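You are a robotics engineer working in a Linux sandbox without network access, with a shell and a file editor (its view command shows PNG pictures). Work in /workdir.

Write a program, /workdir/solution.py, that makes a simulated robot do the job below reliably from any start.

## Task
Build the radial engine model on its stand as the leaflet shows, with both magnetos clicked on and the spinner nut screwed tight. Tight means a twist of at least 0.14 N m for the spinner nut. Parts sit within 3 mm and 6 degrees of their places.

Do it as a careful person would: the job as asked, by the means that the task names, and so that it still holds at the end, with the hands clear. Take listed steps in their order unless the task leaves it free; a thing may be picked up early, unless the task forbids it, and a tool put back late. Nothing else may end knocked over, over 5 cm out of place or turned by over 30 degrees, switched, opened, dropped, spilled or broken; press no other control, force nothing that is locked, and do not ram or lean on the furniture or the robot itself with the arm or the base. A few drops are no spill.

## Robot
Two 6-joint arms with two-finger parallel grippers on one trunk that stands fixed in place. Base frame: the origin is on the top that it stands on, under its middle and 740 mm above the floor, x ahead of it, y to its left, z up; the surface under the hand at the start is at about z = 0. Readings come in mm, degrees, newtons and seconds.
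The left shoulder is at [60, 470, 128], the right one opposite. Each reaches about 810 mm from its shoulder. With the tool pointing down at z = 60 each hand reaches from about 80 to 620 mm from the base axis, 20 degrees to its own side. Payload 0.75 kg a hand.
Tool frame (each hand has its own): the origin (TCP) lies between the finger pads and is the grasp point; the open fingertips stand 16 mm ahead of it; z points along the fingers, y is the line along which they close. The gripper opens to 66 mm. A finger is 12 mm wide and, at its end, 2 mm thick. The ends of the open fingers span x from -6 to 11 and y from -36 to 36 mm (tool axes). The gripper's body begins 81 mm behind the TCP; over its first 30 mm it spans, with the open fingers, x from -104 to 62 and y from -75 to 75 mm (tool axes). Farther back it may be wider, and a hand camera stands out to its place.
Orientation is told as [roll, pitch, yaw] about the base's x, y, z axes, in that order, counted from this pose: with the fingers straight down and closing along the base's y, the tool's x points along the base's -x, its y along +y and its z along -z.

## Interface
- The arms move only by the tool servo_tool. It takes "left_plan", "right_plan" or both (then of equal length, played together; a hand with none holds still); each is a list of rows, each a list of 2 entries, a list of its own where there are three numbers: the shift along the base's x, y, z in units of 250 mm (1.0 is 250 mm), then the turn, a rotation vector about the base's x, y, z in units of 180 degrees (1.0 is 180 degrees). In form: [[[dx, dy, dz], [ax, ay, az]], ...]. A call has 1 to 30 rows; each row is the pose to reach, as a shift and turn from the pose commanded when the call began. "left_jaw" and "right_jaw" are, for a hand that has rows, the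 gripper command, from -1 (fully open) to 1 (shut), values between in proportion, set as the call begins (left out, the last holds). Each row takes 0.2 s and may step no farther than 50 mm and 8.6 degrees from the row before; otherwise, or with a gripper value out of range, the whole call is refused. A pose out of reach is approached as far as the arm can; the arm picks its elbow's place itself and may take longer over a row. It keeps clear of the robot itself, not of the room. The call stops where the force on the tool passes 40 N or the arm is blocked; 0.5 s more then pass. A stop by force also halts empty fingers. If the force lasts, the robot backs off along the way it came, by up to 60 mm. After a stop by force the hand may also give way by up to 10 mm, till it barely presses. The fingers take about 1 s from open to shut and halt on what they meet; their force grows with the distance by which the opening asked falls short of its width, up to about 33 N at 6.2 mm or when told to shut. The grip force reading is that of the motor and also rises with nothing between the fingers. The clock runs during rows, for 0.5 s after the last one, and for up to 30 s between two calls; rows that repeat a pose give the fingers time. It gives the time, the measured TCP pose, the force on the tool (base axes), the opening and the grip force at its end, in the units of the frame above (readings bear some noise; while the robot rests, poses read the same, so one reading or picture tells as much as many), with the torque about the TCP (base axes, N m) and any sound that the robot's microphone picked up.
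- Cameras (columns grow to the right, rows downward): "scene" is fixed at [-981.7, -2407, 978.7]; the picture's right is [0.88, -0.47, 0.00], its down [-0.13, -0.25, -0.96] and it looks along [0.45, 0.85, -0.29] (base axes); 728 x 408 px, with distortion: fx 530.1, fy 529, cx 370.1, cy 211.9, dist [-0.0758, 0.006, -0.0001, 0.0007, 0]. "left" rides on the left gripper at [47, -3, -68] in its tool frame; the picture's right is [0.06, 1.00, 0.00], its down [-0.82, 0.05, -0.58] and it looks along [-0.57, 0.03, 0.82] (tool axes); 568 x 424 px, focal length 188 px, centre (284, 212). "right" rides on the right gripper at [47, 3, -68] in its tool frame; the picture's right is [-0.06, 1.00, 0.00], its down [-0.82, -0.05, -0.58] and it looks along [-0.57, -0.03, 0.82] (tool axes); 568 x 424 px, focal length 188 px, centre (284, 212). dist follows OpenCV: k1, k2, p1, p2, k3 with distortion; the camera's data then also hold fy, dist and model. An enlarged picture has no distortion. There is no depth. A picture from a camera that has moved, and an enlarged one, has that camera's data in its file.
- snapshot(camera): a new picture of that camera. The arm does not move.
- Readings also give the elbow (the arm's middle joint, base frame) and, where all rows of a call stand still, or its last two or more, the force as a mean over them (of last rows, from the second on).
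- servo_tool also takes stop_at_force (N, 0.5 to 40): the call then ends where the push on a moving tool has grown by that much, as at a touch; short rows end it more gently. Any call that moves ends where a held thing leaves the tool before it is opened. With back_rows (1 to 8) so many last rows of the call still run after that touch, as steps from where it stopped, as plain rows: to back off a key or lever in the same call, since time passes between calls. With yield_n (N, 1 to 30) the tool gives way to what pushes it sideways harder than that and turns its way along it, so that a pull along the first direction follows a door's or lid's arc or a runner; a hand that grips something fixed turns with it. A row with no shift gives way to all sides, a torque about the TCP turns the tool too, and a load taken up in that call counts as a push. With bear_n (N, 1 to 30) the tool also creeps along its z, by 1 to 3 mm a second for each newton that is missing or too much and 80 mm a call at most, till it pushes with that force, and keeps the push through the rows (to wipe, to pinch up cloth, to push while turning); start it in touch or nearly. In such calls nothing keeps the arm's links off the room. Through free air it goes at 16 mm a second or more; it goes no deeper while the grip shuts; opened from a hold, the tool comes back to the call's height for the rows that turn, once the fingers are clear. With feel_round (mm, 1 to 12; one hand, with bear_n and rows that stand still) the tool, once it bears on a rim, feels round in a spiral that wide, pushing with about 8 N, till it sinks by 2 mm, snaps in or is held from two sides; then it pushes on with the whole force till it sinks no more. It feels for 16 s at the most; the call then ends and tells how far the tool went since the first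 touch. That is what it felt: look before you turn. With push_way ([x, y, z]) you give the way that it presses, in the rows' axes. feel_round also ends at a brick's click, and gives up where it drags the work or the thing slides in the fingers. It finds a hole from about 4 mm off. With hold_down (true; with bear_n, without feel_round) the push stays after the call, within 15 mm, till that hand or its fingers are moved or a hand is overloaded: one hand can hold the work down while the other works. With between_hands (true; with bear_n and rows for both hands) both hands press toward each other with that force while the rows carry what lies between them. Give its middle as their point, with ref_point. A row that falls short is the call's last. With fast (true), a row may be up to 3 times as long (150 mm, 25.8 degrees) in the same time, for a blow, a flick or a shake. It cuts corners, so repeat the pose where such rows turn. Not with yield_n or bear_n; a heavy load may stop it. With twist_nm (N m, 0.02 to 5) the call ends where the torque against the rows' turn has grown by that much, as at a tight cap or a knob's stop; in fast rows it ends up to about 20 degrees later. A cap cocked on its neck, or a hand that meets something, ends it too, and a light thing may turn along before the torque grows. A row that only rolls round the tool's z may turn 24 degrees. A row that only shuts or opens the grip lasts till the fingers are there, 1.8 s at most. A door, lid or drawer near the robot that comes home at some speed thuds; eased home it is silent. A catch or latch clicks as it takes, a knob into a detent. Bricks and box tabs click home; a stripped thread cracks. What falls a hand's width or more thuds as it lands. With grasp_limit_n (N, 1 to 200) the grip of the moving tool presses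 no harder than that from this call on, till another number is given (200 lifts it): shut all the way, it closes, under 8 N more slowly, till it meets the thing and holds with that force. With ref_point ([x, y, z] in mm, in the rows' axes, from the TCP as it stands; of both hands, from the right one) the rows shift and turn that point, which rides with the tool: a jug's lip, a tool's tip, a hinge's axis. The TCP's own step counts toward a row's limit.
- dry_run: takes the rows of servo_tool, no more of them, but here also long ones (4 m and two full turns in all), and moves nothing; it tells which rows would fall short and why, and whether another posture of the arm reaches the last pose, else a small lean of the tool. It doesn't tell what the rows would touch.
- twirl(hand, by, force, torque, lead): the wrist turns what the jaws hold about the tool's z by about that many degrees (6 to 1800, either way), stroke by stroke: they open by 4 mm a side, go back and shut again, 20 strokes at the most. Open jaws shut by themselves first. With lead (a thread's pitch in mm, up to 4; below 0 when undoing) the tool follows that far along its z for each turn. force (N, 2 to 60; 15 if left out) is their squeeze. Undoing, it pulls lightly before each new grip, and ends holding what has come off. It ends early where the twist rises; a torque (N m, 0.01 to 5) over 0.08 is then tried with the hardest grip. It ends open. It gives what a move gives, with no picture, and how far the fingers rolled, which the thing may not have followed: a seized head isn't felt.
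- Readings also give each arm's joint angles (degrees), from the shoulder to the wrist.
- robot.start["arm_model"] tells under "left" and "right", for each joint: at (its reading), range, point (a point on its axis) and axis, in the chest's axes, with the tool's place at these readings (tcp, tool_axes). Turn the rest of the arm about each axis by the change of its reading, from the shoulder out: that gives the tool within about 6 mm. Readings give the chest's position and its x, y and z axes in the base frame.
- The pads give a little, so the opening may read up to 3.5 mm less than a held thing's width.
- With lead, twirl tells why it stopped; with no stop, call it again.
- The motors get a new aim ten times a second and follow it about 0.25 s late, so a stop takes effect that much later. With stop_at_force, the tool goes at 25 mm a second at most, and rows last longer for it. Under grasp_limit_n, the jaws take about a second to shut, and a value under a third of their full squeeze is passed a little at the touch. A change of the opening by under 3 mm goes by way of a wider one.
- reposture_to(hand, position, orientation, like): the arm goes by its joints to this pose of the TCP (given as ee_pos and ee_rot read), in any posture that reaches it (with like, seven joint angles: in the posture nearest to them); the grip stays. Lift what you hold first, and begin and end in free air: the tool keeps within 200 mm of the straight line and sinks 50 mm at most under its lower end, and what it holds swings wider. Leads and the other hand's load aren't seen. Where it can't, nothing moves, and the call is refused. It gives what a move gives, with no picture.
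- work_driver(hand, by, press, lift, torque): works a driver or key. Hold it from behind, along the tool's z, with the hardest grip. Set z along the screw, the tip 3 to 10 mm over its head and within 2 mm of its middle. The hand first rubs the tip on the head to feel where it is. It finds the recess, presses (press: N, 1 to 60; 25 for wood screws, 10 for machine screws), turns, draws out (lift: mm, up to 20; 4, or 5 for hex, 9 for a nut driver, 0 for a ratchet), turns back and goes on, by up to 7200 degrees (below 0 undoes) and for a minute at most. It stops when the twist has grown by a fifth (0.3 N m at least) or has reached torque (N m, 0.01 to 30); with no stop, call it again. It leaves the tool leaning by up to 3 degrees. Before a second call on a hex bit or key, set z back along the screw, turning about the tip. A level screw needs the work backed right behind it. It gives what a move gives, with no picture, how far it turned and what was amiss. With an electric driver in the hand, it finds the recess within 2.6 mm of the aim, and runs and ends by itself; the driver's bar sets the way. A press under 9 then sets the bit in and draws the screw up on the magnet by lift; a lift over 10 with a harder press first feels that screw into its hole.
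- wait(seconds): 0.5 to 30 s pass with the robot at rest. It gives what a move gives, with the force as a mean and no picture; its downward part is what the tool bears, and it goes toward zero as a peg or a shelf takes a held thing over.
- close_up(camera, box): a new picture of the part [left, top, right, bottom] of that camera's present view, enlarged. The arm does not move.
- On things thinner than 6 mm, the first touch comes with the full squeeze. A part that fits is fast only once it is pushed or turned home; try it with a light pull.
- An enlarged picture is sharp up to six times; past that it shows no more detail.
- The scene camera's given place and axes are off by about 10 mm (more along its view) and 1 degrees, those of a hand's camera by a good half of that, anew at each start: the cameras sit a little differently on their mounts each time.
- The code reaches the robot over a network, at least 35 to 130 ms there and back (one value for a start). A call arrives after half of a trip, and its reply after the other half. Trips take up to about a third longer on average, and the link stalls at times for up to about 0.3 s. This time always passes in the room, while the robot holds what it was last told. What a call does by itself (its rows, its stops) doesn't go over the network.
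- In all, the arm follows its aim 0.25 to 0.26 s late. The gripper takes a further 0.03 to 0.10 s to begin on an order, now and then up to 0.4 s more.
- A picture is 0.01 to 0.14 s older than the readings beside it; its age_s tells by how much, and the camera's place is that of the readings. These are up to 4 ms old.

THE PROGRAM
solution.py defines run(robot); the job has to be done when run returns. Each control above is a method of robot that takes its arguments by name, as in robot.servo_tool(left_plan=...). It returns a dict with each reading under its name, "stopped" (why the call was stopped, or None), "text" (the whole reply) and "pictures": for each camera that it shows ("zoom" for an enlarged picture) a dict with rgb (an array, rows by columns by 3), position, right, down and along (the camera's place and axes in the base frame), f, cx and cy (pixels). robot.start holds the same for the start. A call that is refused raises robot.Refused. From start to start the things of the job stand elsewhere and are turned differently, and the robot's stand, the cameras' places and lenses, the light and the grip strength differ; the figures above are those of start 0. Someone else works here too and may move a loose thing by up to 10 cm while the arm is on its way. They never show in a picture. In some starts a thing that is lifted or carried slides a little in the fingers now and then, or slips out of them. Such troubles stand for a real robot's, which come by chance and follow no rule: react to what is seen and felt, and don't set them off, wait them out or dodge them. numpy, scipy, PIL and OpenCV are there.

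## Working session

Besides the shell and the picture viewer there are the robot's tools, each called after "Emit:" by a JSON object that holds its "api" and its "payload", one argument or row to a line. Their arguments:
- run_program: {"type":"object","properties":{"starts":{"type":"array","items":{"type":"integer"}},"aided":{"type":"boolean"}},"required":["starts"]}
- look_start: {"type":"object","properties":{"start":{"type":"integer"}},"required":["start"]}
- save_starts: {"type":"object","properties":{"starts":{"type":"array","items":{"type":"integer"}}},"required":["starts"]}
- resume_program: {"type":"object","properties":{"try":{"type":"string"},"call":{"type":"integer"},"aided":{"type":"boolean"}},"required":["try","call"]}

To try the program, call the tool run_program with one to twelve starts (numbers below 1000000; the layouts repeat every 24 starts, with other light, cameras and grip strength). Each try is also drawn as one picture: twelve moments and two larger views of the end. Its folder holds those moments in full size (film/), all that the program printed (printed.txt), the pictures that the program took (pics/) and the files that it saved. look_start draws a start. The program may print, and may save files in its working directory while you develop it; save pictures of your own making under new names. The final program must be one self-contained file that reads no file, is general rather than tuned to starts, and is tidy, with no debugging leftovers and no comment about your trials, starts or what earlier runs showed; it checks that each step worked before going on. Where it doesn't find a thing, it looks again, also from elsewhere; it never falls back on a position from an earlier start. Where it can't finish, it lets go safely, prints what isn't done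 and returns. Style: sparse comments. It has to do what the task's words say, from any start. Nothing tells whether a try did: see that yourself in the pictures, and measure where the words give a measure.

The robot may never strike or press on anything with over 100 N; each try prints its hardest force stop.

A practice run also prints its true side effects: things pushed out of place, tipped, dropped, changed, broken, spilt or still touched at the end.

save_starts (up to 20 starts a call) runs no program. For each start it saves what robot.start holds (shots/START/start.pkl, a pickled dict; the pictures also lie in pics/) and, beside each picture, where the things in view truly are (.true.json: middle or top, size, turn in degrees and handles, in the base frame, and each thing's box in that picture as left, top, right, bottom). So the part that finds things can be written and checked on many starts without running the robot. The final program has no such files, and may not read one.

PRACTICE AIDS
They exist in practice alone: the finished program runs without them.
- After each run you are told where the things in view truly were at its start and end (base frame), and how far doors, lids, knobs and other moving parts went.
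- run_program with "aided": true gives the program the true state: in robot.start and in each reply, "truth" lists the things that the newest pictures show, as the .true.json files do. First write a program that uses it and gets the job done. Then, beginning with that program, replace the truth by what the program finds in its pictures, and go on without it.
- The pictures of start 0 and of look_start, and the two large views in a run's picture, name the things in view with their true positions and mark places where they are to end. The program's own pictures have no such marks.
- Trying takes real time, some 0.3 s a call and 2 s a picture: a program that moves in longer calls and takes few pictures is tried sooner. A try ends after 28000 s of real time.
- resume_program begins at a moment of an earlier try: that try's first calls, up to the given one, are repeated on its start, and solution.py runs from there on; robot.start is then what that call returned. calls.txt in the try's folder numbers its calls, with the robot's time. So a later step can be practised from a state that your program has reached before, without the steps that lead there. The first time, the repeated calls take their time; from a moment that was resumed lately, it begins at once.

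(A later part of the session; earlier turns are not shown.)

```bash
cd /workdir/dev; ls; wc -l src/*; cat src/30_view* src/35_find*
```

```text
a1.py
a10.py
a11.py
a12.py
a13.py
a2.py
a3.py
a4.py
a5.py
a6.py
a7.py
a7b.py
a8.py
a9.py
bak
base0.py
build.sh
d1.py
d2.py
e1.py
e2.py
ed.py
hook.py
lay.png
lay.py
m.png
m2.png
models.py
mont.py
o1.txt
o11.pkl
o12.pkl
o2.txt
o6.pkl
off.py
p1.py
plot.py
res.py
sh.py
shape0.py
sol.py
src
t.py
t1.py
t2.py
t3.py
t4.py
t5.py
t6.py
t7.py
x1.py
x2.py
x3.py
x4.py
   83 src/10_geom.py
  110 src/20_shape.py
  144 src/25_parts.py
   92 src/27_kinds.py
  166 src/30_view.py
  154 src/35_find.py
  257 src/40_arm.py
  190 src/60_bench.py
  112 src/65_calib.py
  131 src/70_survey.py
  116 src/75_plan.py
  318 src/80_work.py
 1873 total

# ---------------------------------------------------------------- seeing

class View:
    """A hand camera's picture with its pose and the fingers that stand in it."""

    def __init__(self, picture, arm, joints):
        self.rgb = picture["rgb"]  #dbg
        self.tones = cv2.GaussianBlur(np.asarray(picture["rgb"], np.float32), (0, 0), 0.8)
        self.size = np.array(self.tones.shape[1::-1])
        self.ground = cv2.medianBlur(self.tones[::8, ::8].mean(2).astype(np.uint8), 17)
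        self.known_slopes = {}
        self.focal = picture["f"]
        self.centre = np.array([picture["cx"], picture["cy"]]) - 0.5
        self.arm, self.joints = arm, joints
        self.fingers = finger_shape(arm.gap)
        self.place()

    def place(self):
        self.tool = self.arm.true_pose(self.joints)
        self.pose = self.tool @ self.arm.mount()
        self.back = inv(self.pose)
        self.eye = self.pose[:3, 3]

    def pixels(self, points):
        local = moved(self.back, points)
        return self.focal * local[..., :2] / np.maximum(local[..., 2:], 1e-3) + self.centre

    def rays(self, pixels):
        across = (np.asarray(pixels, float) - self.centre) / self.focal
        return np.concatenate([across, np.ones_like(across[..., :1])], -1) @ self.pose[:3, :3].T

    def shows(self, points, others=(), border=3):
        pixels = self.pixels(points)
        seen = ((pixels > border) & (pixels < self.size - 1 - border)).all(1)
        for shape, pose in [(self.fingers, self.tool), *others]:
            back = inv(pose)
            seen[seen] = ~shape.hides(moved(back, points[seen]), moved(back, self.eye), 0.4)
        return seen

    def outline(self, shape, pose, others=()):
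        """The visible edge points of a thing, their pixels and their normals in the picture."""
        eye = moved(inv(pose), self.eye)
        points, tangents = shape.outline(eye)
        if others is None:
            pixels = self.pixels(moved(pose, points))
            seen = ((pixels > 3) & (pixels < self.size - 4)).all(1)
        else:
            seen = self.shows(moved(pose, points), others)
            seen[seen] = ~shape.hides(points[seen], eye)
        self.seen = seen  #dbg
        points, tangents = points[seen], tangents[seen]
        pixels = self.pixels(moved(pose, points))
        along = unit(self.pixels(moved(pose, points + 0.05 * tangents)) - pixels)
        return points, pixels, along[:, ::-1] * [1, -1]

    def edges_near(self, pixels, normals, reach):
        """The five likeliest edges across each point: their places along the normal, and strengths."""
        steps = np.arange(-int(reach) - 3, int(reach) + 4)
        across = pixels[:, None] + steps[:, None] * normals[:, None]
        along = (normals[:, ::-1] * [-1, 1])[:, None]
        profile = sum(sample(self.tones, across + k * along) for k in range(-2, 3)) / 5
        slope = norm(profile[:, 2:] - profile[:, :-2], axis=2) / 2
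        a, b, c = slope[:, :-2], slope[:, 1:-1], slope[:, 2:]
        peaks = np.where((b >= a) & (b > c), 8 * b / np.sqrt(profile[:, 2:-2].mean(2) + 4), 0)
        places = steps[2:-2] + np.clip(0.5 * (a - c) / np.minimum(a - 2 * b + c, -1e-6), -0.5, 0.5)
        best = np.argsort(-peaks * np.exp(-0.5 * (places / reach) ** 2), 1)[:, :5]
        peaks, places = np.take_along_axis(peaks, best, 1), np.take_along_axis(places, best, 1)
        strengths = peaks ** 2 / (peaks ** 2 + 16) * np.sqrt(peaks / 10)
        return places + (pixels * normals).sum(1, keepdims=True), strengths

    def slopes(self, blur):
        """Products of the picture's gradients (xx, xy, yy), summed over the colours."""
        if blur not in self.known_slopes:
            tones = np.sqrt(cv2.GaussianBlur(self.tones, (0, 0), blur) + 4) * np.float32(2 * np.hypot(blur, 1.2))
            gx, gy = cv2.Sobel(tones, -1, 1, 0), cv2.Sobel(tones, -1, 0, 1)
            self.known_slopes[blur] = np.dstack([(gx * gx).sum(2), (gx * gy).sum(2), (gy * gy).sum(2)])
        return self.known_slopes[blur]

    def match(self, shape, pose, others=()):
        """How well a thing's outline lies on edges, and on how many points."""
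        _, pixels, normals = self.outline(shape, pose, others)
        return (edge_match(self.slopes(0.8), pixels[None], normals)[0] if len(pixels) else 0.0), len(pixels)

    def painted(self, colour, points):
        """How well the picture shows this colour at the points, from 0 to 1."""
        pixels = self.pixels(points)[:, None]
        red, green, blue = np.log(sample(self.tones, pixels)[:, 0] + 8).T
        ground = np.log(sample(self.ground, pixels / 8)[:, 0] + 8.0)
        hues = np.c_[red - blue, (red + blue) / 2 - green, (red + green + blue) / 3 - ground]
        low, high = np.transpose(colour)
        return np.exp(-0.5 * (((hues - np.clip(hues, low, high)) / [0.06, 0.02, 0.12]) ** 2).sum(1))


def sample(image, pixels):
    pixels = np.ascontiguousarray(np.clip(pixels, -9, 9999), np.float32)
    return np.concatenate([cv2.remap(image, pixels[k:k + 30000], None, cv2.INTER_LINEAR,
                                     borderMode=cv2.BORDER_REPLICATE) for k in range(0, len(pixels), 30000)])


def edge_match(slopes, pixels, normals):
    """How well edges in the picture run along each row of outline pixels, from -1 to 1."""
    xx, xy, yy = np.moveaxis(sample(slopes, pixels), -1, 0)
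    nx, ny = normals.astype(np.float32).T
    agreement = ((xx - yy) * (nx * nx - ny * ny) + 4 * xy * nx * ny) / (xx + yy + 1e-3)
    agreement = np.maximum(agreement, 0) ** 3 - 0.2
    return (1.25 * agreement * (xx + yy) / (xx + yy + 25)).mean(-1)


class Fit:
    """Draws a thing's outline onto the edges in the views.

    slack is how far the pose may plausibly be off, as shifts and turns in the axes of about.
    widths are the distances in pixels over which an edge attracts, from coarse to fine.
    """

    def __init__(self, views, shape, pose, slack, widths, others=(), about=None, expected=None):
        expected = pose if expected is None else expected
        about = shift(*expected[:3, 3]) if about is None else about
        prior = np.diag(1 / np.square(np.array(slack, float)))
        back = inv(about)
        for width in widths:
            found = []
            for view in views:
                points, pixels, normals = view.outline(shape, pose, others)
                if len(points):
                    found.append((view, points, normals, *view.edges_near(pixels, normals, 2.5 * width + 1)))
            for _ in range(5):
                stiffness, pull, weights = np.zeros((6, 6)), np.zeros(6), [np.zeros(1)]
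                for view, points, normals, places, strengths in found:
                    world = moved(pose, points)
                    gaps = places - (view.pixels(world) * normals).sum(1, keepdims=True)
                    votes = strengths * np.exp(-0.5 * (gaps / width) ** 2)
                    total = votes.sum(1)
                    local = moved(view.back, world)
                    depth = -(normals * local[:, :2]).sum(1) / local[:, 2]
                    rate = view.focal / local[:, 2:] * np.c_[normals, depth] @ (view.back @ about)[:3, :3]
                    rates = np.c_[rate, np.radians(np.cross(moved(back, world), rate))]
                    weights.append(total / (total + 0.3))
                    weighted = rates.T * weights[-1] / width ** 2
                    stiffness += weighted @ rates
                    pull += weighted @ ((votes * gaps).sum(1) / (total + 1e-9))
                pull += prior @ untwist(back @ expected @ inv(pose) @ about)
                pose = about @ twist(np.linalg.solve(stiffness + prior, pull)) @ back @ pose
        weights = np.concatenate(weights)
        self.pose, self.stiffness = pose, stiffness
        self.count = len(weights) - 1
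        self.quality = weights.sum() / max(self.count, 12)


def slide(view, shape, pose, reach, others=(), scales=(1.0,), blur=2.5):
    """Slides an outline over the picture by up to reach pixels; gives the best match and its pose."""
    points, pixels, normals = view.outline(shape, pose, others)
    if len(points) < 8:
        return -1.0, pose
    every = len(points) // 200 + 1
    middle = moved(pose, points).mean(0)
    anchor = view.pixels(middle)
    steps = np.mgrid[-reach:reach + 1:blur, -reach:reach + 1:blur].reshape(2, -1).T
    slopes = view.slopes(blur)
    scores = np.array([edge_match(slopes, anchor + scale * (pixels[::every] - anchor) + steps[:, None],
                                  normals[::every]) for scale in scales])
    i, k = np.unravel_index(scores.argmax(), scores.shape)
    there = view.eye + view.rays(anchor + steps[k]) * moved(view.back, middle)[2] / scales[i]
    return scores[i, k], shift(*(there - middle)) @ pose



# ---------------------------------------------------------------- finding

LYING = (8, 8, 1, 0.2, 0.2, 8)
SETTLED = (1.2, 1.2, 0.7, 0.2, 0.2, 1)
TABLE = np.mgrid[20:700:2.5, -480:700:2.5, 0:1].reshape(3, -1).T


def open_places(view, scenery):
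    """The points of the table that a view shows steeply enough."""
    places = TABLE[unit(view.eye - TABLE)[:, 2] > 0.58]
    return places[view.shows(places + 12 * UP, scenery, 12)]


def guesses(view, kind, places):
    """Poses at which colours and edges in one view suggest this kind of part, with their scores."""
    found = []
    for yaw in np.arange(0, kind.period, 330 / kind.shape.size) if kind.period and not kind.marks else (0,):
        left, misses = places, np.zeros(len(places))
        for k, (colour, spot) in enumerate(kind.spots):
            if len(left):
                misses += 1 - view.painted(colour, left + moved(turn(z=yaw), spot))
                keep = misses < 0.8 + 0.28 * (k + 1)
                left, misses = left[keep], misses[keep]
        cells = left // 70 @ [100, 1, 0]
        for cell in np.unique(cells):
            here = left[cells == cell]
            points, _, normals = view.outline(kind.shape, flat(*here.mean(0)[:2], yaw))
            if len(points) > 20:
                every = len(points) // 70 + 1
                pixels = view.pixels(here[:, None] + moved(turn(z=yaw), points[::every]))
                scores = edge_match(view.slopes(1.6), pixels, normals[::every])
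                scores *= 1 - misses[cells == cell] / len(kind.spots)
                found.append((scores.max(), flat(*here[scores.argmax(), :2], yaw)))
    return found


def best_turn(views, marks, body, pose, yaws, others=()):
    """The pose, turned about its axis so that its marks lie best on edges."""
    poses, scores = [pose @ turn(z=yaw) for yaw in yaws], np.zeros(len(yaws))
    for view, (k, turned) in itertools.product(views, enumerate(poses)):
        points, pixels, normals = view.outline(marks, turned, others)
        shown = ~body.hides(points, moved(inv(turned), view.eye))
        if shown.any():
            scores[k] += shown.sum() * edge_match(view.slopes(0.8), pixels[None, shown], normals[shown])[0]
    return poses[scores.argmax()]


def fit_lying(views, kind, pose, others, widths):
    fit = Fit(views, kind.shape, pose, LYING, widths, others)
    if kind.marks:
        turned = best_turn(views, kind.marks, kind.shape, fit.pose, range(-90, 90, 3), others)
        pose = shift(z=pose[2, 3] - turned[2, 3]) @ turned
        fit = Fit(views, kind.shape, pose, LYING, widths, others)
    return fit.pose


def evidence(view, kind, pose, others):
    """How clearly a view shows the part at this pose, and how much of it is in sight."""
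    match, count = view.match(kind.shape, pose, others)
    spots = moved(pose, [spot for _, spot in kind.spots])
    seen = view.shows(spots, others)
    paint = [view.painted((*colour[:2], (-9, 9)), spot[None])[0] for (colour, _), spot in zip(kind.spots, spots)]
    return match * np.sqrt((paint @ seen + 0.5) / (seen.sum() + 0.5)), count


def overlap(kind, pose, shape, other):
    return shape.distance(moved(inv(other) @ pose, kind.balls[:, :3]), kind.balls[:, 3], 0) < -3.5


def find(kind, views, scenery, number):
    """The likeliest poses of parts of one kind on the table, best first, each with its evidence."""
    found = sorted((guess for view in views for guess in guesses(view, kind, open_places(view, scenery))),
                   key=lambda guess: -guess[0])
    tried, judged = [], []
    for _, pose in found:
        if len(tried) > 6 + 3 * number:
            break
        if any(norm(pose[:2, 3] - p[:2, 3]) < 9 and abs(wrap(yaw_of(pose) - yaw_of(p))) < 25 for p in tried):
            continue
        tried.append(pose)
        middle = moved(pose, kind.shape.middle)
        near = [view for view in views if view.shows(moved(pose, kind.balls[:, :3]), scenery).mean() > 0.6]
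        near = sorted(near, key=lambda view: norm(view.eye - middle))[:3]
        if near:
            pose = fit_lying(near, kind, pose, scenery, (3, 2, 1.5))
            scores, counts = np.transpose([evidence(view, kind, Fit([view], kind.shape, pose, SETTLED, (1.5, 1),
                                                                    scenery).pose, scenery) for view in near])
            weights = counts / norm([view.eye - middle for view in near], axis=1) ** 3 + 1e-12
            judged.append((np.average(scores, weights=weights), flat(*pose[:2, 3], yaw_of(pose))))
    kept = []
    for score, pose in sorted(judged, key=lambda guess: -guess[0]):
        if not any(overlap(kind, pose, *other) for other in scenery + [(kind.shape, p) for _, p in kept]):
            kept.append((score, pose))
    return kept


def lattice(reach, step):
    """Shifts in the x-y plane."""
    return np.mgrid[-reach:reach + 0.01:step, -reach:reach + 0.01:step, 0:1].reshape(3, -1).T


def hunt(view, shape, poses, steps, others):
    """Each pose, shifted by the step that lays its outline best on edges; the best of them first."""
    found = []
    for pose in poses:
        points, _, normals = view.outline(shape, pose, others)
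        if len(points):
            every = len(points) // 200 + 1
            pixels = view.pixels(steps[:, None] + moved(pose, points[::every]))
            scores = edge_match(view.slopes(2.5), pixels, normals[::every])
            found.append((scores.max(), len(points), shift(*steps[scores.argmax()]) @ pose))
    few = max((count for _, count, _ in found), default=0) / 4
    return [pose for _, _, pose in sorted(found, key=lambda guess: -guess[0] * guess[1] / (guess[1] + few))]


def pin_down(view, kind, expected, poses, steps, slack, others, about=None):
    """The evidence for a part, and its pose: near the expected one, unless it shows far better near another."""
    def judge(pose):
        pose = Fit([view], kind.shape, pose, slack, (5, 3, 2, 1.5), others, about).pose
        return *evidence(view, kind, pose, others), pose

    bar, _, pose = judge(expected)
    best = bar, pose
    for score, count, pose in map(judge, hunt(view, kind.shape, poses, steps, others)[:5] if bar < 0.55 else ()):
        worth = 0.9 * score - 3 / (count + 1) - 0.003 * norm(untwist(inv(expected) @ pose))
        if worth > bar:
            bar, best = worth, (score, pose)
    return best


def find_leaflet(views):
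    places = np.mgrid[430:660:4, -160:360:4, 0:1].reshape(3, -1).T
    scores = np.zeros(len(places))
    for view, band in itertools.product(views, range(-2, 5)):
        here = places[:, 1] // 80 == band
        points, _, normals = view.outline(LEAFLET, shift(*places[here].mean(0)))
        if len(points):
            scores[here] += len(points) * edge_match(view.slopes(1.6), view.pixels(places[here, None] + points), normals)
    fit = Fit(views, LEAFLET, shift(*places[scores.argmax()]), LYING, (8, 5, 3, 2))
    note("leaflet", untwist(fit.pose), fit.quality)  #dbg
    return flat(*fit.pose[:2, 3], yaw_of(fit.pose))


def find_wall(views, nearest):
    """Where the table ends on the left: the first long edge beyond the arm's foot."""
    edge = Shape()
    edge.line((180, 0, 0), (660, 0, 0), 40)
    ys = np.arange(nearest - 10, nearest + 250, 2)
    matches, counts = np.moveaxis([[view.match(edge, shift(y=y)) for view in views] for y in ys], 2, 0)
    scores = (matches * counts).sum(1) / (counts.sum(1) + 10)
    note("wall", scores.max(), ys[scores > 0.75 * scores.max()])  #dbg
    return ys[np.argmax(scores > 0.75 * scores.max())]
```

```bash
cd /workdir/dev; cat src/80_work*
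```

```text
# ---------------------------------------------------------------- handling

NUDGES = EYE, EYE, flat(0.8, 0, 1.5), flat(-0.8, 0, -1.5), flat(0.5, 1), flat(-0.5, -1)
PITCH = 1.25  # of the spinner nut's thread
TIGHT, TIGHT_ENOUGH = 0.24, 0.17  # N m: the twist aimed at, and the least that will do where the fingers slip


def pick(bench, kind):
    """Takes up the handiest loose part of a kind; one that sits badly on the stand comes first."""
    sources = [thing for thing in bench.loose(kind) if thing.raised][:1] or bench.loose(kind)
    planner = Planner(bench, kind, sources[0] if len(sources) == 1 else None)
    _, arm, grip, thing, taken, target, _ = plan = planner.onward(planner.ways, sources)
    note("PICK", kind.name, plan.cost, arm.name, grip.cost, thing.pose[:2, 3], "relay" * (target.seat is None))  #dbg
    bench.snags[arm, grip, thing, taken] += 3
    tool = thing.pose @ kind.turns[taken] @ grip.tool
    bench.use(arm)
    if norm(tool[:2, 3] - arm.shoulder[:2]) < 200:
        bench.travel(arm, parking(arm), grip.width + grip.spread)
        if not all(arm.allows(pose) for pose in (tool, *approach(thing, tool))):
            bench.snags[arm, grip, thing, taken] = np.inf
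            raise Trouble(f"the {kind.name} lies too near the robot")
    bench.travel(arm, approach(thing, tool)[-1], grip.width + grip.spread)
    seen = see_lying(bench, arm, thing)
    if seen is None:
        bench.lose(thing)
        raise Trouble(f"the {kind.name} is not where it was")
    change, thing.pose = untwist(inv(thing.pose) @ seen), seen
    if norm(change[:3]) > 8 or abs(change[5]) > 8:
        bench.snags[arm, grip, thing, taken] -= 3
        return
    tool = seen @ kind.turns[taken] @ grip.tool
    way = approach(thing, tool)
    arm.glide(shift(z=12) @ way[0], rest=0)
    arm.settle(way[0], PAD, 0.075 * grip.spread)
    arm.glide(tool, step=5, start=way[0])
    miss = untwist(inv(tool) @ arm.pose())  #dbg
    if arm.pose()[2, 3] - tool[2, 3] > 5:
        arm.glide(*way)
        raise Trouble(f"the fingers did not get round the {kind.name}")
    arm.jaws(0)
    note("  grasp", miss, untwist(inv(tool) @ arm.pose()), arm.gap, arm.reading("gripper_force"))  #dbg
    arm.held, arm.grip, arm.hold = thing, grip, inv(arm.pose()) @ seen @ kind.turns[taken]
    arm.hold[1, 3] = inv(grip.tool)[1, 3]
    arm.glide(*way, rest=1)
    see_held(bench, arm)


def height_over(arm, goal):
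    kind = arm.held.kind
    return (moved(inv(goal) @ arm.pose() @ arm.hold, kind.key) - kind.key)[2]


def lower(arm, goal, start, end, step, **options):
    """Moves the held part from one height over its goal to another; gives the height it has got to."""
    start, end = (goal @ shift(z=z) @ inv(arm.hold) for z in (start, end))
    arm.glide(end, step=step, start=start, **options)
    note("  lower", (inv(goal) @ end @ arm.hold)[2, 3], untwist(inv(goal) @ arm.pose() @ arm.hold), arm.reading("force"), arm.gap)  #dbg
    return height_over(arm, goal)


def let_go(bench, arm, pose):
    """Opens the fingers as wide as there is room, and leaves the part at that pose."""
    thing, obstacles = arm.held, bench.obstacles(arm, [arm.held])
    gaps = arm.grip.width + np.array([22, 16, 11, RELEASE])
    rooms = np.array([clearance(arm.balls(arm.joints(), hand_balls(gap)), obstacles, 3) for gap in gaps])
    thing.pose, arm.held = pose, None
    arm.jaws(gaps[np.argmax(rooms > rooms[-1] - 0.3)])
    way = approach(thing, arm.pose())
    arm.glide(shift(z=8) @ arm.pose(), step=4, rest=0)
    arm.glide(*way, step=15)
    arm.anchor(0.5)


def set_down(bench, arm, goal):
    place = Thing(arm.held.kind, goal)
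    bench.travel(arm, approach(place, goal @ inv(arm.hold))[-1])
    see_held(bench, arm)
    arm.glide(approach(place, goal @ inv(arm.hold))[0], rest=0)
    lower(arm, goal, 18, -2, 3)
    let_go(bench, arm, goal)


def press_home(bench, arm, goal):
    """Presses ever harder on a magneto until it is heard to snap on."""
    depth = -3
    while "snap" not in bench.link.heard and depth > -26 and height_over(arm, goal) < 4:
        lower(arm, goal, depth, depth - 4, 3)
        depth -= 4
    if depth < -3:
        lower(arm, goal, depth, -3, 5, lead=0)
    return "snap" in bench.link.heard


def insert(bench, arm, goal):
    """Lowers the held part onto its seat; tells whether it got there."""
    kind = arm.held.kind
    height = aim = kind.entry + 5
    bottom = kind.rest - 3
    arm.settle(goal @ shift(z=aim) @ inv(arm.hold), moved(arm.hold, kind.key), 0.35)
    bench.link.heard = ""
    while aim > bottom and height < aim + 6:
        start, aim = aim, aim - 15 if aim > bottom + 20 else bottom
        height = lower(arm, goal, start, aim, 2.5 if start > kind.entry else 4)
    if kind is MAGNETO:
        return press_home(bench, arm, goal)
    for _ in range(3):
        see_held(bench, arm)
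        off = untwist(inv(goal) @ arm.pose() @ arm.hold)
        note("  down", kind.name, height_over(arm, goal), off)  #dbg
        if height_over(arm, goal) > kind.rest + 2.5:
            return False
        if not kind.period or (abs(off[5]) < 2 and norm(off[3:5]) < 5):
            return kind is not SPINNER or start_thread(arm, goal)
        lower(arm, goal, kind.rest + 2, bottom, 2)
    return False


def spin(arm, axis, hold, angle, start, end):
    """Turns the hand about the shaft, anticlockwise, while it goes from one height to another."""
    steps = np.linspace((0, start), (angle, end), int(abs(angle) / 6.5) + 2)[1:]
    if not arm.play([arm.joints_for(axis @ flat(0, 0, *step) @ inv(hold)) for step in steps]):
        raise Trouble("the hand was stopped while it turned the spinner nut")
    note("  turn", angle, end, untwist(inv(axis @ turn(z=angle)) @ arm.pose() @ hold), arm.reading("wrist_torque"), arm.gap, arm.joints()[5] - arm.command[5])  #dbg
    return axis @ turn(z=angle)


def start_thread(arm, goal):
    """Gives the spinner nut its first stroke, and tells by a light pull whether the thread has taken it."""
    angle = sweep(arm, goal @ shift(z=SPINNER.rest), arm.hold, -1)
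    height = SPINNER.rest - PITCH * angle / 360
    axis = spin(arm, goal, arm.hold, -angle, SPINNER.rest - 3, height - 2)
    before = height_over(arm, axis)
    if lower(arm, axis, height - 2, height + 6, 2) < before + 3.5:
        lower(arm, axis, height + 6, height, 3, lead=0)
        return True
    lower(arm, axis, height + 6, 20, 4)
    spin(arm, axis, arm.hold, angle, 20, 20)
    return False


def mount(bench, arm, place, turned):
    """Puts the held part on its seat. It stays in the hand if the stand has been moved."""
    thing, kind, seat = arm.held, place.kind, place.seat @ turned
    over = place.pose @ turned @ shift(z=kind.over) @ inv(arm.hold)
    if kind.entry < 15:
        rise, back = max(150 - seat[2, 3] - kind.over, 0), -radial(arm.heading(over[:3, 3]))
        lookout = bench.first_clear(arm, (shift(*(far * back + rise * UP)) @ over for far in (0, 30, 60, 90) if rise))
        bench.travel(arm, over if lookout is None else lookout)
        if norm((see_stand(bench, arm) @ seat - place.pose)[:2, 3]) > 5:
            return
    bench.travel(arm, over)
    for nudge in NUDGES:
        arm.glide(bench.stand @ seat @ shift(z=kind.entry + 18) @ inv(arm.hold), step=7)
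        see_held(bench, arm)
        goal = see_stand(bench, arm) @ seat
        if norm((goal - place.pose)[:2, 3]) > 8:
            return
        if insert(bench, arm, goal @ nudge):
            break
    else:
        arm.balked = True
        arm.glide(bench.stand @ seat @ shift(z=kind.over) @ inv(arm.hold), step=7)
        raise Trouble(f"the {kind.name} does not go onto its seat")
    let_go(bench, arm, bench.stand @ seat @ shift(z=6 * (kind is SPINNER)))
    if kind not in (MAGNETO, SPINNER):
        check_seated(bench, arm, thing)
    thing.seat = place.seat


def check_seated(bench, arm, thing):
    seen = see_seated(bench, arm, thing)
    if seen is None:
        bench.lose(thing)
        raise Trouble(f"the {thing.kind.name} is not on the stand")
    off = inv(thing.pose) @ seen
    if norm(off[:2, 3]) > 2.6 or off[2, 3] > 3 or tilt_of(off) > 5 or (thing.kind.period and abs(yaw_of(off)) > 4):
        thing.pose = seen
        raise Trouble(f"the {thing.kind.name} does not sit right")


def deliver(bench, arm):
    """Mounts the held part, or lays it where it can be taken better."""
    kind, direct, arm.balked = arm.held.kind, not arm.balked, False
    plan = Planner(bench, kind, arm.held).onward([(arm, Grip(inv(arm.hold), arm.grip.width))], [], direct)
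    note("DELIVER", plan.cost, plan.target.pose[:3, 3])  #dbg
    if plan.target.seat is None:
        set_down(bench, arm, plan.target.pose @ kind.turns[plan.given])
    else:
        mount(bench, arm, plan.target, kind.turns[plan.given])


def add_part(bench, kind):
    """Gets one more part of a kind onto the stand, from whatever state the last attempt has left."""
    free, last = len(bench.free_seats(kind)), Trouble(f"the {kind.name} could not be mounted")
    for _ in range(24):
        checkpoint(bench)  #dbg
        try:
            holder = next((arm for arm in bench.arms if arm.held), None)
            if holder:
                check_held(bench, holder)
                deliver(bench, holder)
            else:
                search(bench, kind)
                if not bench.loose(kind):
                    last = Trouble(f"no {kind.name} was found")
                    break
                pick(bench, kind)
        except Trouble as trouble:
            note("TROUBLE", trouble)  #dbg
            last = trouble
        if len(bench.free_seats(kind)) < free:
            return
    raise last


def screw(arm, axis, grip, height):
    """Turns the spinner nut down from that height, stroke by stroke, until it is tight."""
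    hold, idle, twists = inv(grip.tool), [], [0, 0, 0]
    for _ in range(6):
        axis = spin(arm, axis, hold, -10, height, height)
        idle.append(arm.reading("wrist_torque")[2])
    turned = 0
    while turned < 360 * (SPINNER.rest + 3) / PITCH:
        arm.anchor(0.5)
        axis = spin(arm, axis, hold, sweep(arm, axis @ shift(z=height), hold, 1), height, height)
        arm.jaws(0)
        room = max(sweep(arm, axis @ shift(z=height), hold, -1), 5)
        while room:
            if arm.gap < 0.7 * grip.width:
                raise Trouble("the fingers have slipped off the spinner nut")
            angle = min(room, 100 if height > 2.5 else 15)
            start, height = height, max(height - PITCH * angle / 360, 0)
            axis = spin(arm, axis, hold, -angle, start, height)
            room, turned = room - angle, turned + angle
            twists.append(arm.reading("wrist_torque")[2] - np.mean(idle))
            if np.mean(twists[-2:]) > TIGHT or np.mean(twists[-4:]) > TIGHT_ENOUGH:
                note("TIGHT", np.array(idle), np.array(twists[-10:]), turned)  #dbg
                return
        arm.jaws(grip.width + 16)
    raise Trouble("the spinner nut does not come tight")


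def tighten(bench):
    checkpoint(bench)  #dbg
    nut = next(thing for thing in bench.things if thing.kind is SPINNER)
    planner = Planner(bench, SPINNER, nut)
    _, arm, grip, _, _, _, given = planner.easiest(planner.ways, [], [Thing(SPINNER, bench.stand @ nut.seat, nut.seat)])
    if not arm:
        raise Trouble("the spinner nut is out of reach")
    seat = nut.seat @ SPINNER.turns[given]
    bench.travel(bench.use(arm), bench.stand @ seat @ shift(z=40) @ grip.tool, grip.width + 16)
    axis = see_stand(bench, arm) @ seat
    height = nut_height(bench, arm, nut)
    ready = axis @ shift(z=height + 12) @ grip.tool
    arm.glide(ready, rest=0)
    arm.settle(ready, PAD, 0.5)
    arm.glide(shift(z=-12) @ ready, step=4, start=ready)
    try:
        screw(arm, axis, grip, height)
    finally:
        arm.held, arm.grip = nut, grip
        let_go(bench, arm, bench.stand @ nut.seat)
    if nut_height(bench, arm, nut) > 2.8:
        raise Trouble("the spinner nut is not screwed home")


def nut_height(bench, arm, nut):
    seen = see_seated(bench, arm, nut)
    if seen is None:
        raise Trouble("the spinner nut is not to be seen")
    return np.clip(seen[2, 3] - nut.seat[2, 3], 0, SPINNER.rest)


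def prepare(bench):
    calibrate(bench)
    survey(bench)


def persist(step, bench):
    for tries_left in (3, 2, 1, 0):
        try:
            return step(bench)
        except Trouble as trouble:
            note("TROUBLE", trouble)  #dbg
            if not tries_left:
                raise


def withdraw(bench):
    """Lays down whatever a hand still holds, and takes the hands clear."""
    for arm in bench.arms:
        check_held(bench, arm)
        if arm.held:
            kind, way = arm.held.kind, (arm, Grip(inv(arm.hold), arm.grip.width))
            plan = Planner(bench, kind, arm.held).easiest([way], [], sum(free_places(bench, kind, [arm.held]), []))
            if plan.target is None:
                raise Trouble(f"there is no place to lay the {kind.name} down")
            set_down(bench, arm, plan.target.pose @ kind.turns[plan.given])
        bench.park(arm)


def run(robot):
    bench = Bench(robot)
    try:
        persist(prepare, bench)
        for kind in KINDS:
            while bench.free_seats(kind):
                add_part(bench, kind)
        persist(tighten, bench)
    except Trouble as trouble:
        missing = [f"mounting the {kind.name}" for kind in KINDS if bench.stand is None or bench.free_seats(kind)]
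        print(f"Stopped: {trouble}. Not done: {', '.join([*missing, 'tightening the spinner nut'])}.")
    try:
        persist(withdraw, bench)
    except Trouble as trouble:
        print(f"The hands are not clear: {trouble}.")
```

```bash
cd /workdir/dev; cat src/70_survey* ; cat build.sh ed.py t7.py
```

```text
# ---------------------------------------------------------------- keeping track of things

SURVEY = (("left", 170, 70), ("left", 150, 290), ("left", 400, 250), ("left", 480, 470), ("left", 230, 470),
          ("right", 540, -240), ("right", 400, -60), ("right", 170, -60), ("right", 140, -230), ("right", 330, -290))
PLAIN_TO_FAINT = EXHAUST, CYLINDER, CRANKCASE, IGNITION, PROPELLER, MAGNETO, SPACER, GEAR, SPINNER
LIKELY, SEEN, CLEAR = 0.24, 0.3, 0.4  # degrees of evidence
HELD, STANDING, SEATED = (3, 0.6, 3, 2, 6, 2), (2, 2, 0.6, 0.1, 0.1, 1.5), (1, 1, 1, 1, 1, 3)


def nearer_arm(bench, point):
    return min(bench.arms, key=lambda arm: norm(arm.shoulder[:2] - point[:2]))


def take_stock(bench, kind, views):
    """Adds the parts of a kind that the views show and that are still missing; doubtful ones get a closer look."""
    missing = len(kind.seats) - sum(thing.kind is kind for thing in bench.things)
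    found = find(kind, views, bench.scenery(), missing) if missing else []
    note(kind.name, [(round(float(s), 2), p[:2, 3].round()) for s, p in found[:missing + 1]])  #dbg
    rival = found[missing][0] if len(found) > missing else 0
    sure = []
    for score, pose in found[:missing + 2]:
        if score > max(CLEAR, rival + 0.12):
            sure.append((1 + score, pose))
        elif score > LIKELY and sum(s > 0.55 for s, _ in sure) < missing:
            arm = bench.use(nearer_arm(bench, pose[:3, 3]))
            closer = [view for swing in (-25, 25) for view in bench.scan(arm, pose[:3, 3], 110, swing)]
            again = [(s, p) for s, p in find(kind, closer, bench.scenery(), 1) if norm((p - pose)[:2, 3]) < 20]
            note("  closer", [(round(float(s), 2), p[:2, 3].round()) for s, p in again])  #dbg
            sure += [(s, p) for s, p in again[:1] if s > CLEAR]
    bench.things += [Thing(kind, pose) for _, pose in sorted(sure, key=lambda guess: -guess[0])[:missing]]


def survey(bench, swing=0):
    views = [view for name, *point in SURVEY for view in bench.scan(bench.use(getattr(bench, name)), point, 240, swing)]
    if bench.leaflet is None:
        bench.leaflet = find_leaflet(views)
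        bench.wall = find_wall([view for view in views if view.arm is bench.left], bench.wall)
    for kind in PLAIN_TO_FAINT:
        take_stock(bench, kind, views)


def search(bench, kind):
    """Looks for a missing part: first where it was lost, then all over the table."""
    while bench.lost_at and not bench.loose(kind):
        point = bench.lost_at.pop()
        arm = bench.use(nearer_arm(bench, point))
        take_stock(bench, kind, [view for swing in (-35, 35) for view in bench.scan(arm, point, 190, swing)])
    for swing in (45, -45):
        if not bench.loose(kind):
            survey(bench, swing)


def see_lying(bench, arm, thing):
    """Where a part lies exactly, or None if it is not there."""
    kind, scenery = thing.kind, bench.scenery([thing])
    view = arm.look(widened(kind.shape, thing.pose, 10))
    yaws = range(-21, 22, 3) if kind.period and not kind.marks else (0,)
    poses = hunt(view, kind.shape, [thing.pose @ turn(z=yaw) for yaw in yaws], lattice(12, 0.6), scenery)
    poses = [fit_lying([view], kind, pose, scenery, (5, 3, 2, 1.5)) for pose in poses[:3]]
    scores = [evidence(view, kind, pose, scenery)[0] for pose in poses]
    if poses: note("  lying", kind.name, max(scores), untwist(inv(thing.pose) @ poses[np.argmax(scores)]))  #dbg
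    if poses: show(view, kind.shape, poses[np.argmax(scores)])  #dbg
    return poses[np.argmax(scores)] if max(scores, default=0) > SEEN else None


def check_held(bench, arm):
    if arm.held and arm.gap < 0.5 * arm.grip.width:
        thing, arm.held = arm.held, None
        thing.pose = arm.pose() @ arm.hold
        bench.lose(thing)
        raise Trouble(f"the {thing.kind.name} is not in the fingers")


def see_held(bench, arm):
    """Measures how the part sits in the fingers."""
    check_held(bench, arm)
    kind, others = arm.held.kind, [(bench.model(), bench.stand)]
    view = arm.look(widened(kind.shape, arm.pose() @ arm.hold, 8))
    about, expected = view.tool @ shift(*PAD), view.tool @ arm.hold
    tilts = [(0, pitch) for pitch in range(-30, 31, 3)] + list(itertools.product((-16, -8, 8, 16), range(-12, 13, 6)))
    poses = [about @ turn(*tilt) @ inv(about) @ expected for tilt in tilts]
    poses += [expected @ turn(z=yaw) for yaw in range(-12, 13, 3) if yaw and kind.period]
    score, pose = pin_down(view, kind, expected, poses, lattice(7, 0.5) @ about[:3, [0, 2, 1]].T, HELD, others, about)
    note("  held", kind.name, arm.gap, score, untwist(inv(about) @ pose @ inv(expected) @ about))  #dbg
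    show(view, kind.shape, pose, others)  #dbg
    if score > LIKELY:
        arm.hold = inv(view.tool) @ pose


def see_stand(bench, arm):
    """The stand's pose as this hand sees it from where it is."""
    model = bench.model()
    view = arm.look(moved(bench.stand, model.corners))
    others = [(arm.held.kind.shape, view.tool @ arm.hold)] if arm.held else []
    fit = Fit([view], model, bench.stand, STANDING, (4, 2.5, 1.5, 1), others)
    if view.match(model, fit.pose, others)[0] < SEEN:
        view = arm.look_wide()
        for pose in hunt(view, model, [shift(*to) @ bench.stand for to in lattice(100, 40)], lattice(20, 2), others)[:1]:
            fit = Fit([view], model, pose, LYING, (5, 3, 2, 1.5, 1), others)
    note("  stand", view.match(model, fit.pose, others), fit.quality, untwist(inv(bench.stand) @ fit.pose))  #dbg
    show(view, model, fit.pose, others)  #dbg
    if view.match(model, fit.pose, others)[0] < LIKELY:
        raise Trouble("the stand is not to be seen")
    bench.move_stand(flat(*fit.pose[:2, 3], yaw_of(fit.pose)))
    return fit.pose


def see_seated(bench, arm, thing):
    """Where a part that was let go sits on the stand, or None if it shows from nowhere."""
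    kind, model = thing.kind, bench.model([thing])
    for swing in (None, 60, -60):
        if swing:
            bench.hover(arm, thing.pose[:3, 3], 215, swing)
        view = arm.look(np.vstack([moved(bench.stand, model.corners), moved(thing.pose, kind.shape.corners)]))
        stand = Fit([view], model, bench.stand, STANDING, (4, 2.5, 1.5, 1), [(kind.shape, thing.pose)]).pose
        expected = stand @ inv(bench.stand) @ thing.pose
        poses = [expected @ shift(z=z) for z in range(0, kind.entry + 1, 3)]
        poses += [expected @ twist([0, 0, abs(angle) / 3, *angle * axis])
                  for angle in (-12, -6, 6, 12) for axis in np.eye(3) if kind.period]
        score, pose = pin_down(view, kind, expected, poses, lattice(3, 0.75), SEATED, [(model, stand)])
        note("  seated", kind.name, score, untwist(inv(expected) @ pose))  #dbg
        show(view, kind.shape, pose, [(model, stand)])  #dbg
        if score > SEEN:
            return bench.stand @ inv(stand) @ pose
    return None


def widened(shape, pose, by):
    return (moved(pose, shape.corners)[:, None] + by * np.vstack([np.eye(3), -np.eye(3)])).reshape(-1, 3)
#!/bin/bash
# build.sh [exp.py] : dev build with logging ; build.sh final : clean build
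cd /workdir/dev
if [ "$1" = final ]; then cat src/*.py | grep -v '#dbg$' > ../solution.py
else cat src/*.py $@ hook.py > ../solution.py; cp ../solution.py sol.py; fi
python3 -m py_compile ../solution.py
def sub(f,a,b):
    import glob
    f=glob.glob('/workdir/dev/src/'+f+'*')[0]
    s=open(f).read(); assert s.count(a)==1,(f,a,s.count(a)); open(f,'w').write(s.replace(a,b))
def between(f,a,b,new):
    import glob
    f=glob.glob('/workdir/dev/src/'+f+'*')[0]
    s=open(f).read(); i=s.index(a); j=s.index(b,i) if b else len(s); open(f,'w').write(s[:i]+new+s[j:])
from off import *
import resource,time
rss=lambda:resource.getrusage(0).ru_maxrss//1024
print('import',rss())
for name in sys.argv[1:]:
    r=Run(name);c=min(r.extra['check']);b=bench_at(r,c);b.things=[]
    ids=[i for i,v in enumerate(r.views) if v['call']<=c and len(v['png'])>9e5][1:11]
    r.views=[v if i in ids else None for i,v in enumerate(r.views)]
    print('loaded',rss());t=time.time()
    views=[r.view(i) for i in ids]
    find_leaflet(views);find_wall([v for v in views if v.arm.name=='left'],575)
    for k in PLAIN_TO_FAINT:
        f=find(k,views,b.scenery(),len(k.seats));b.things+=[Thing(k,p) for s,p in f[:len(k.seats)]];print(k.name[:4],np.array([s for s,p in f[:len(k.seats)+1]]),end=' ')
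    print('\nrss',rss(),time.time()-t)
```

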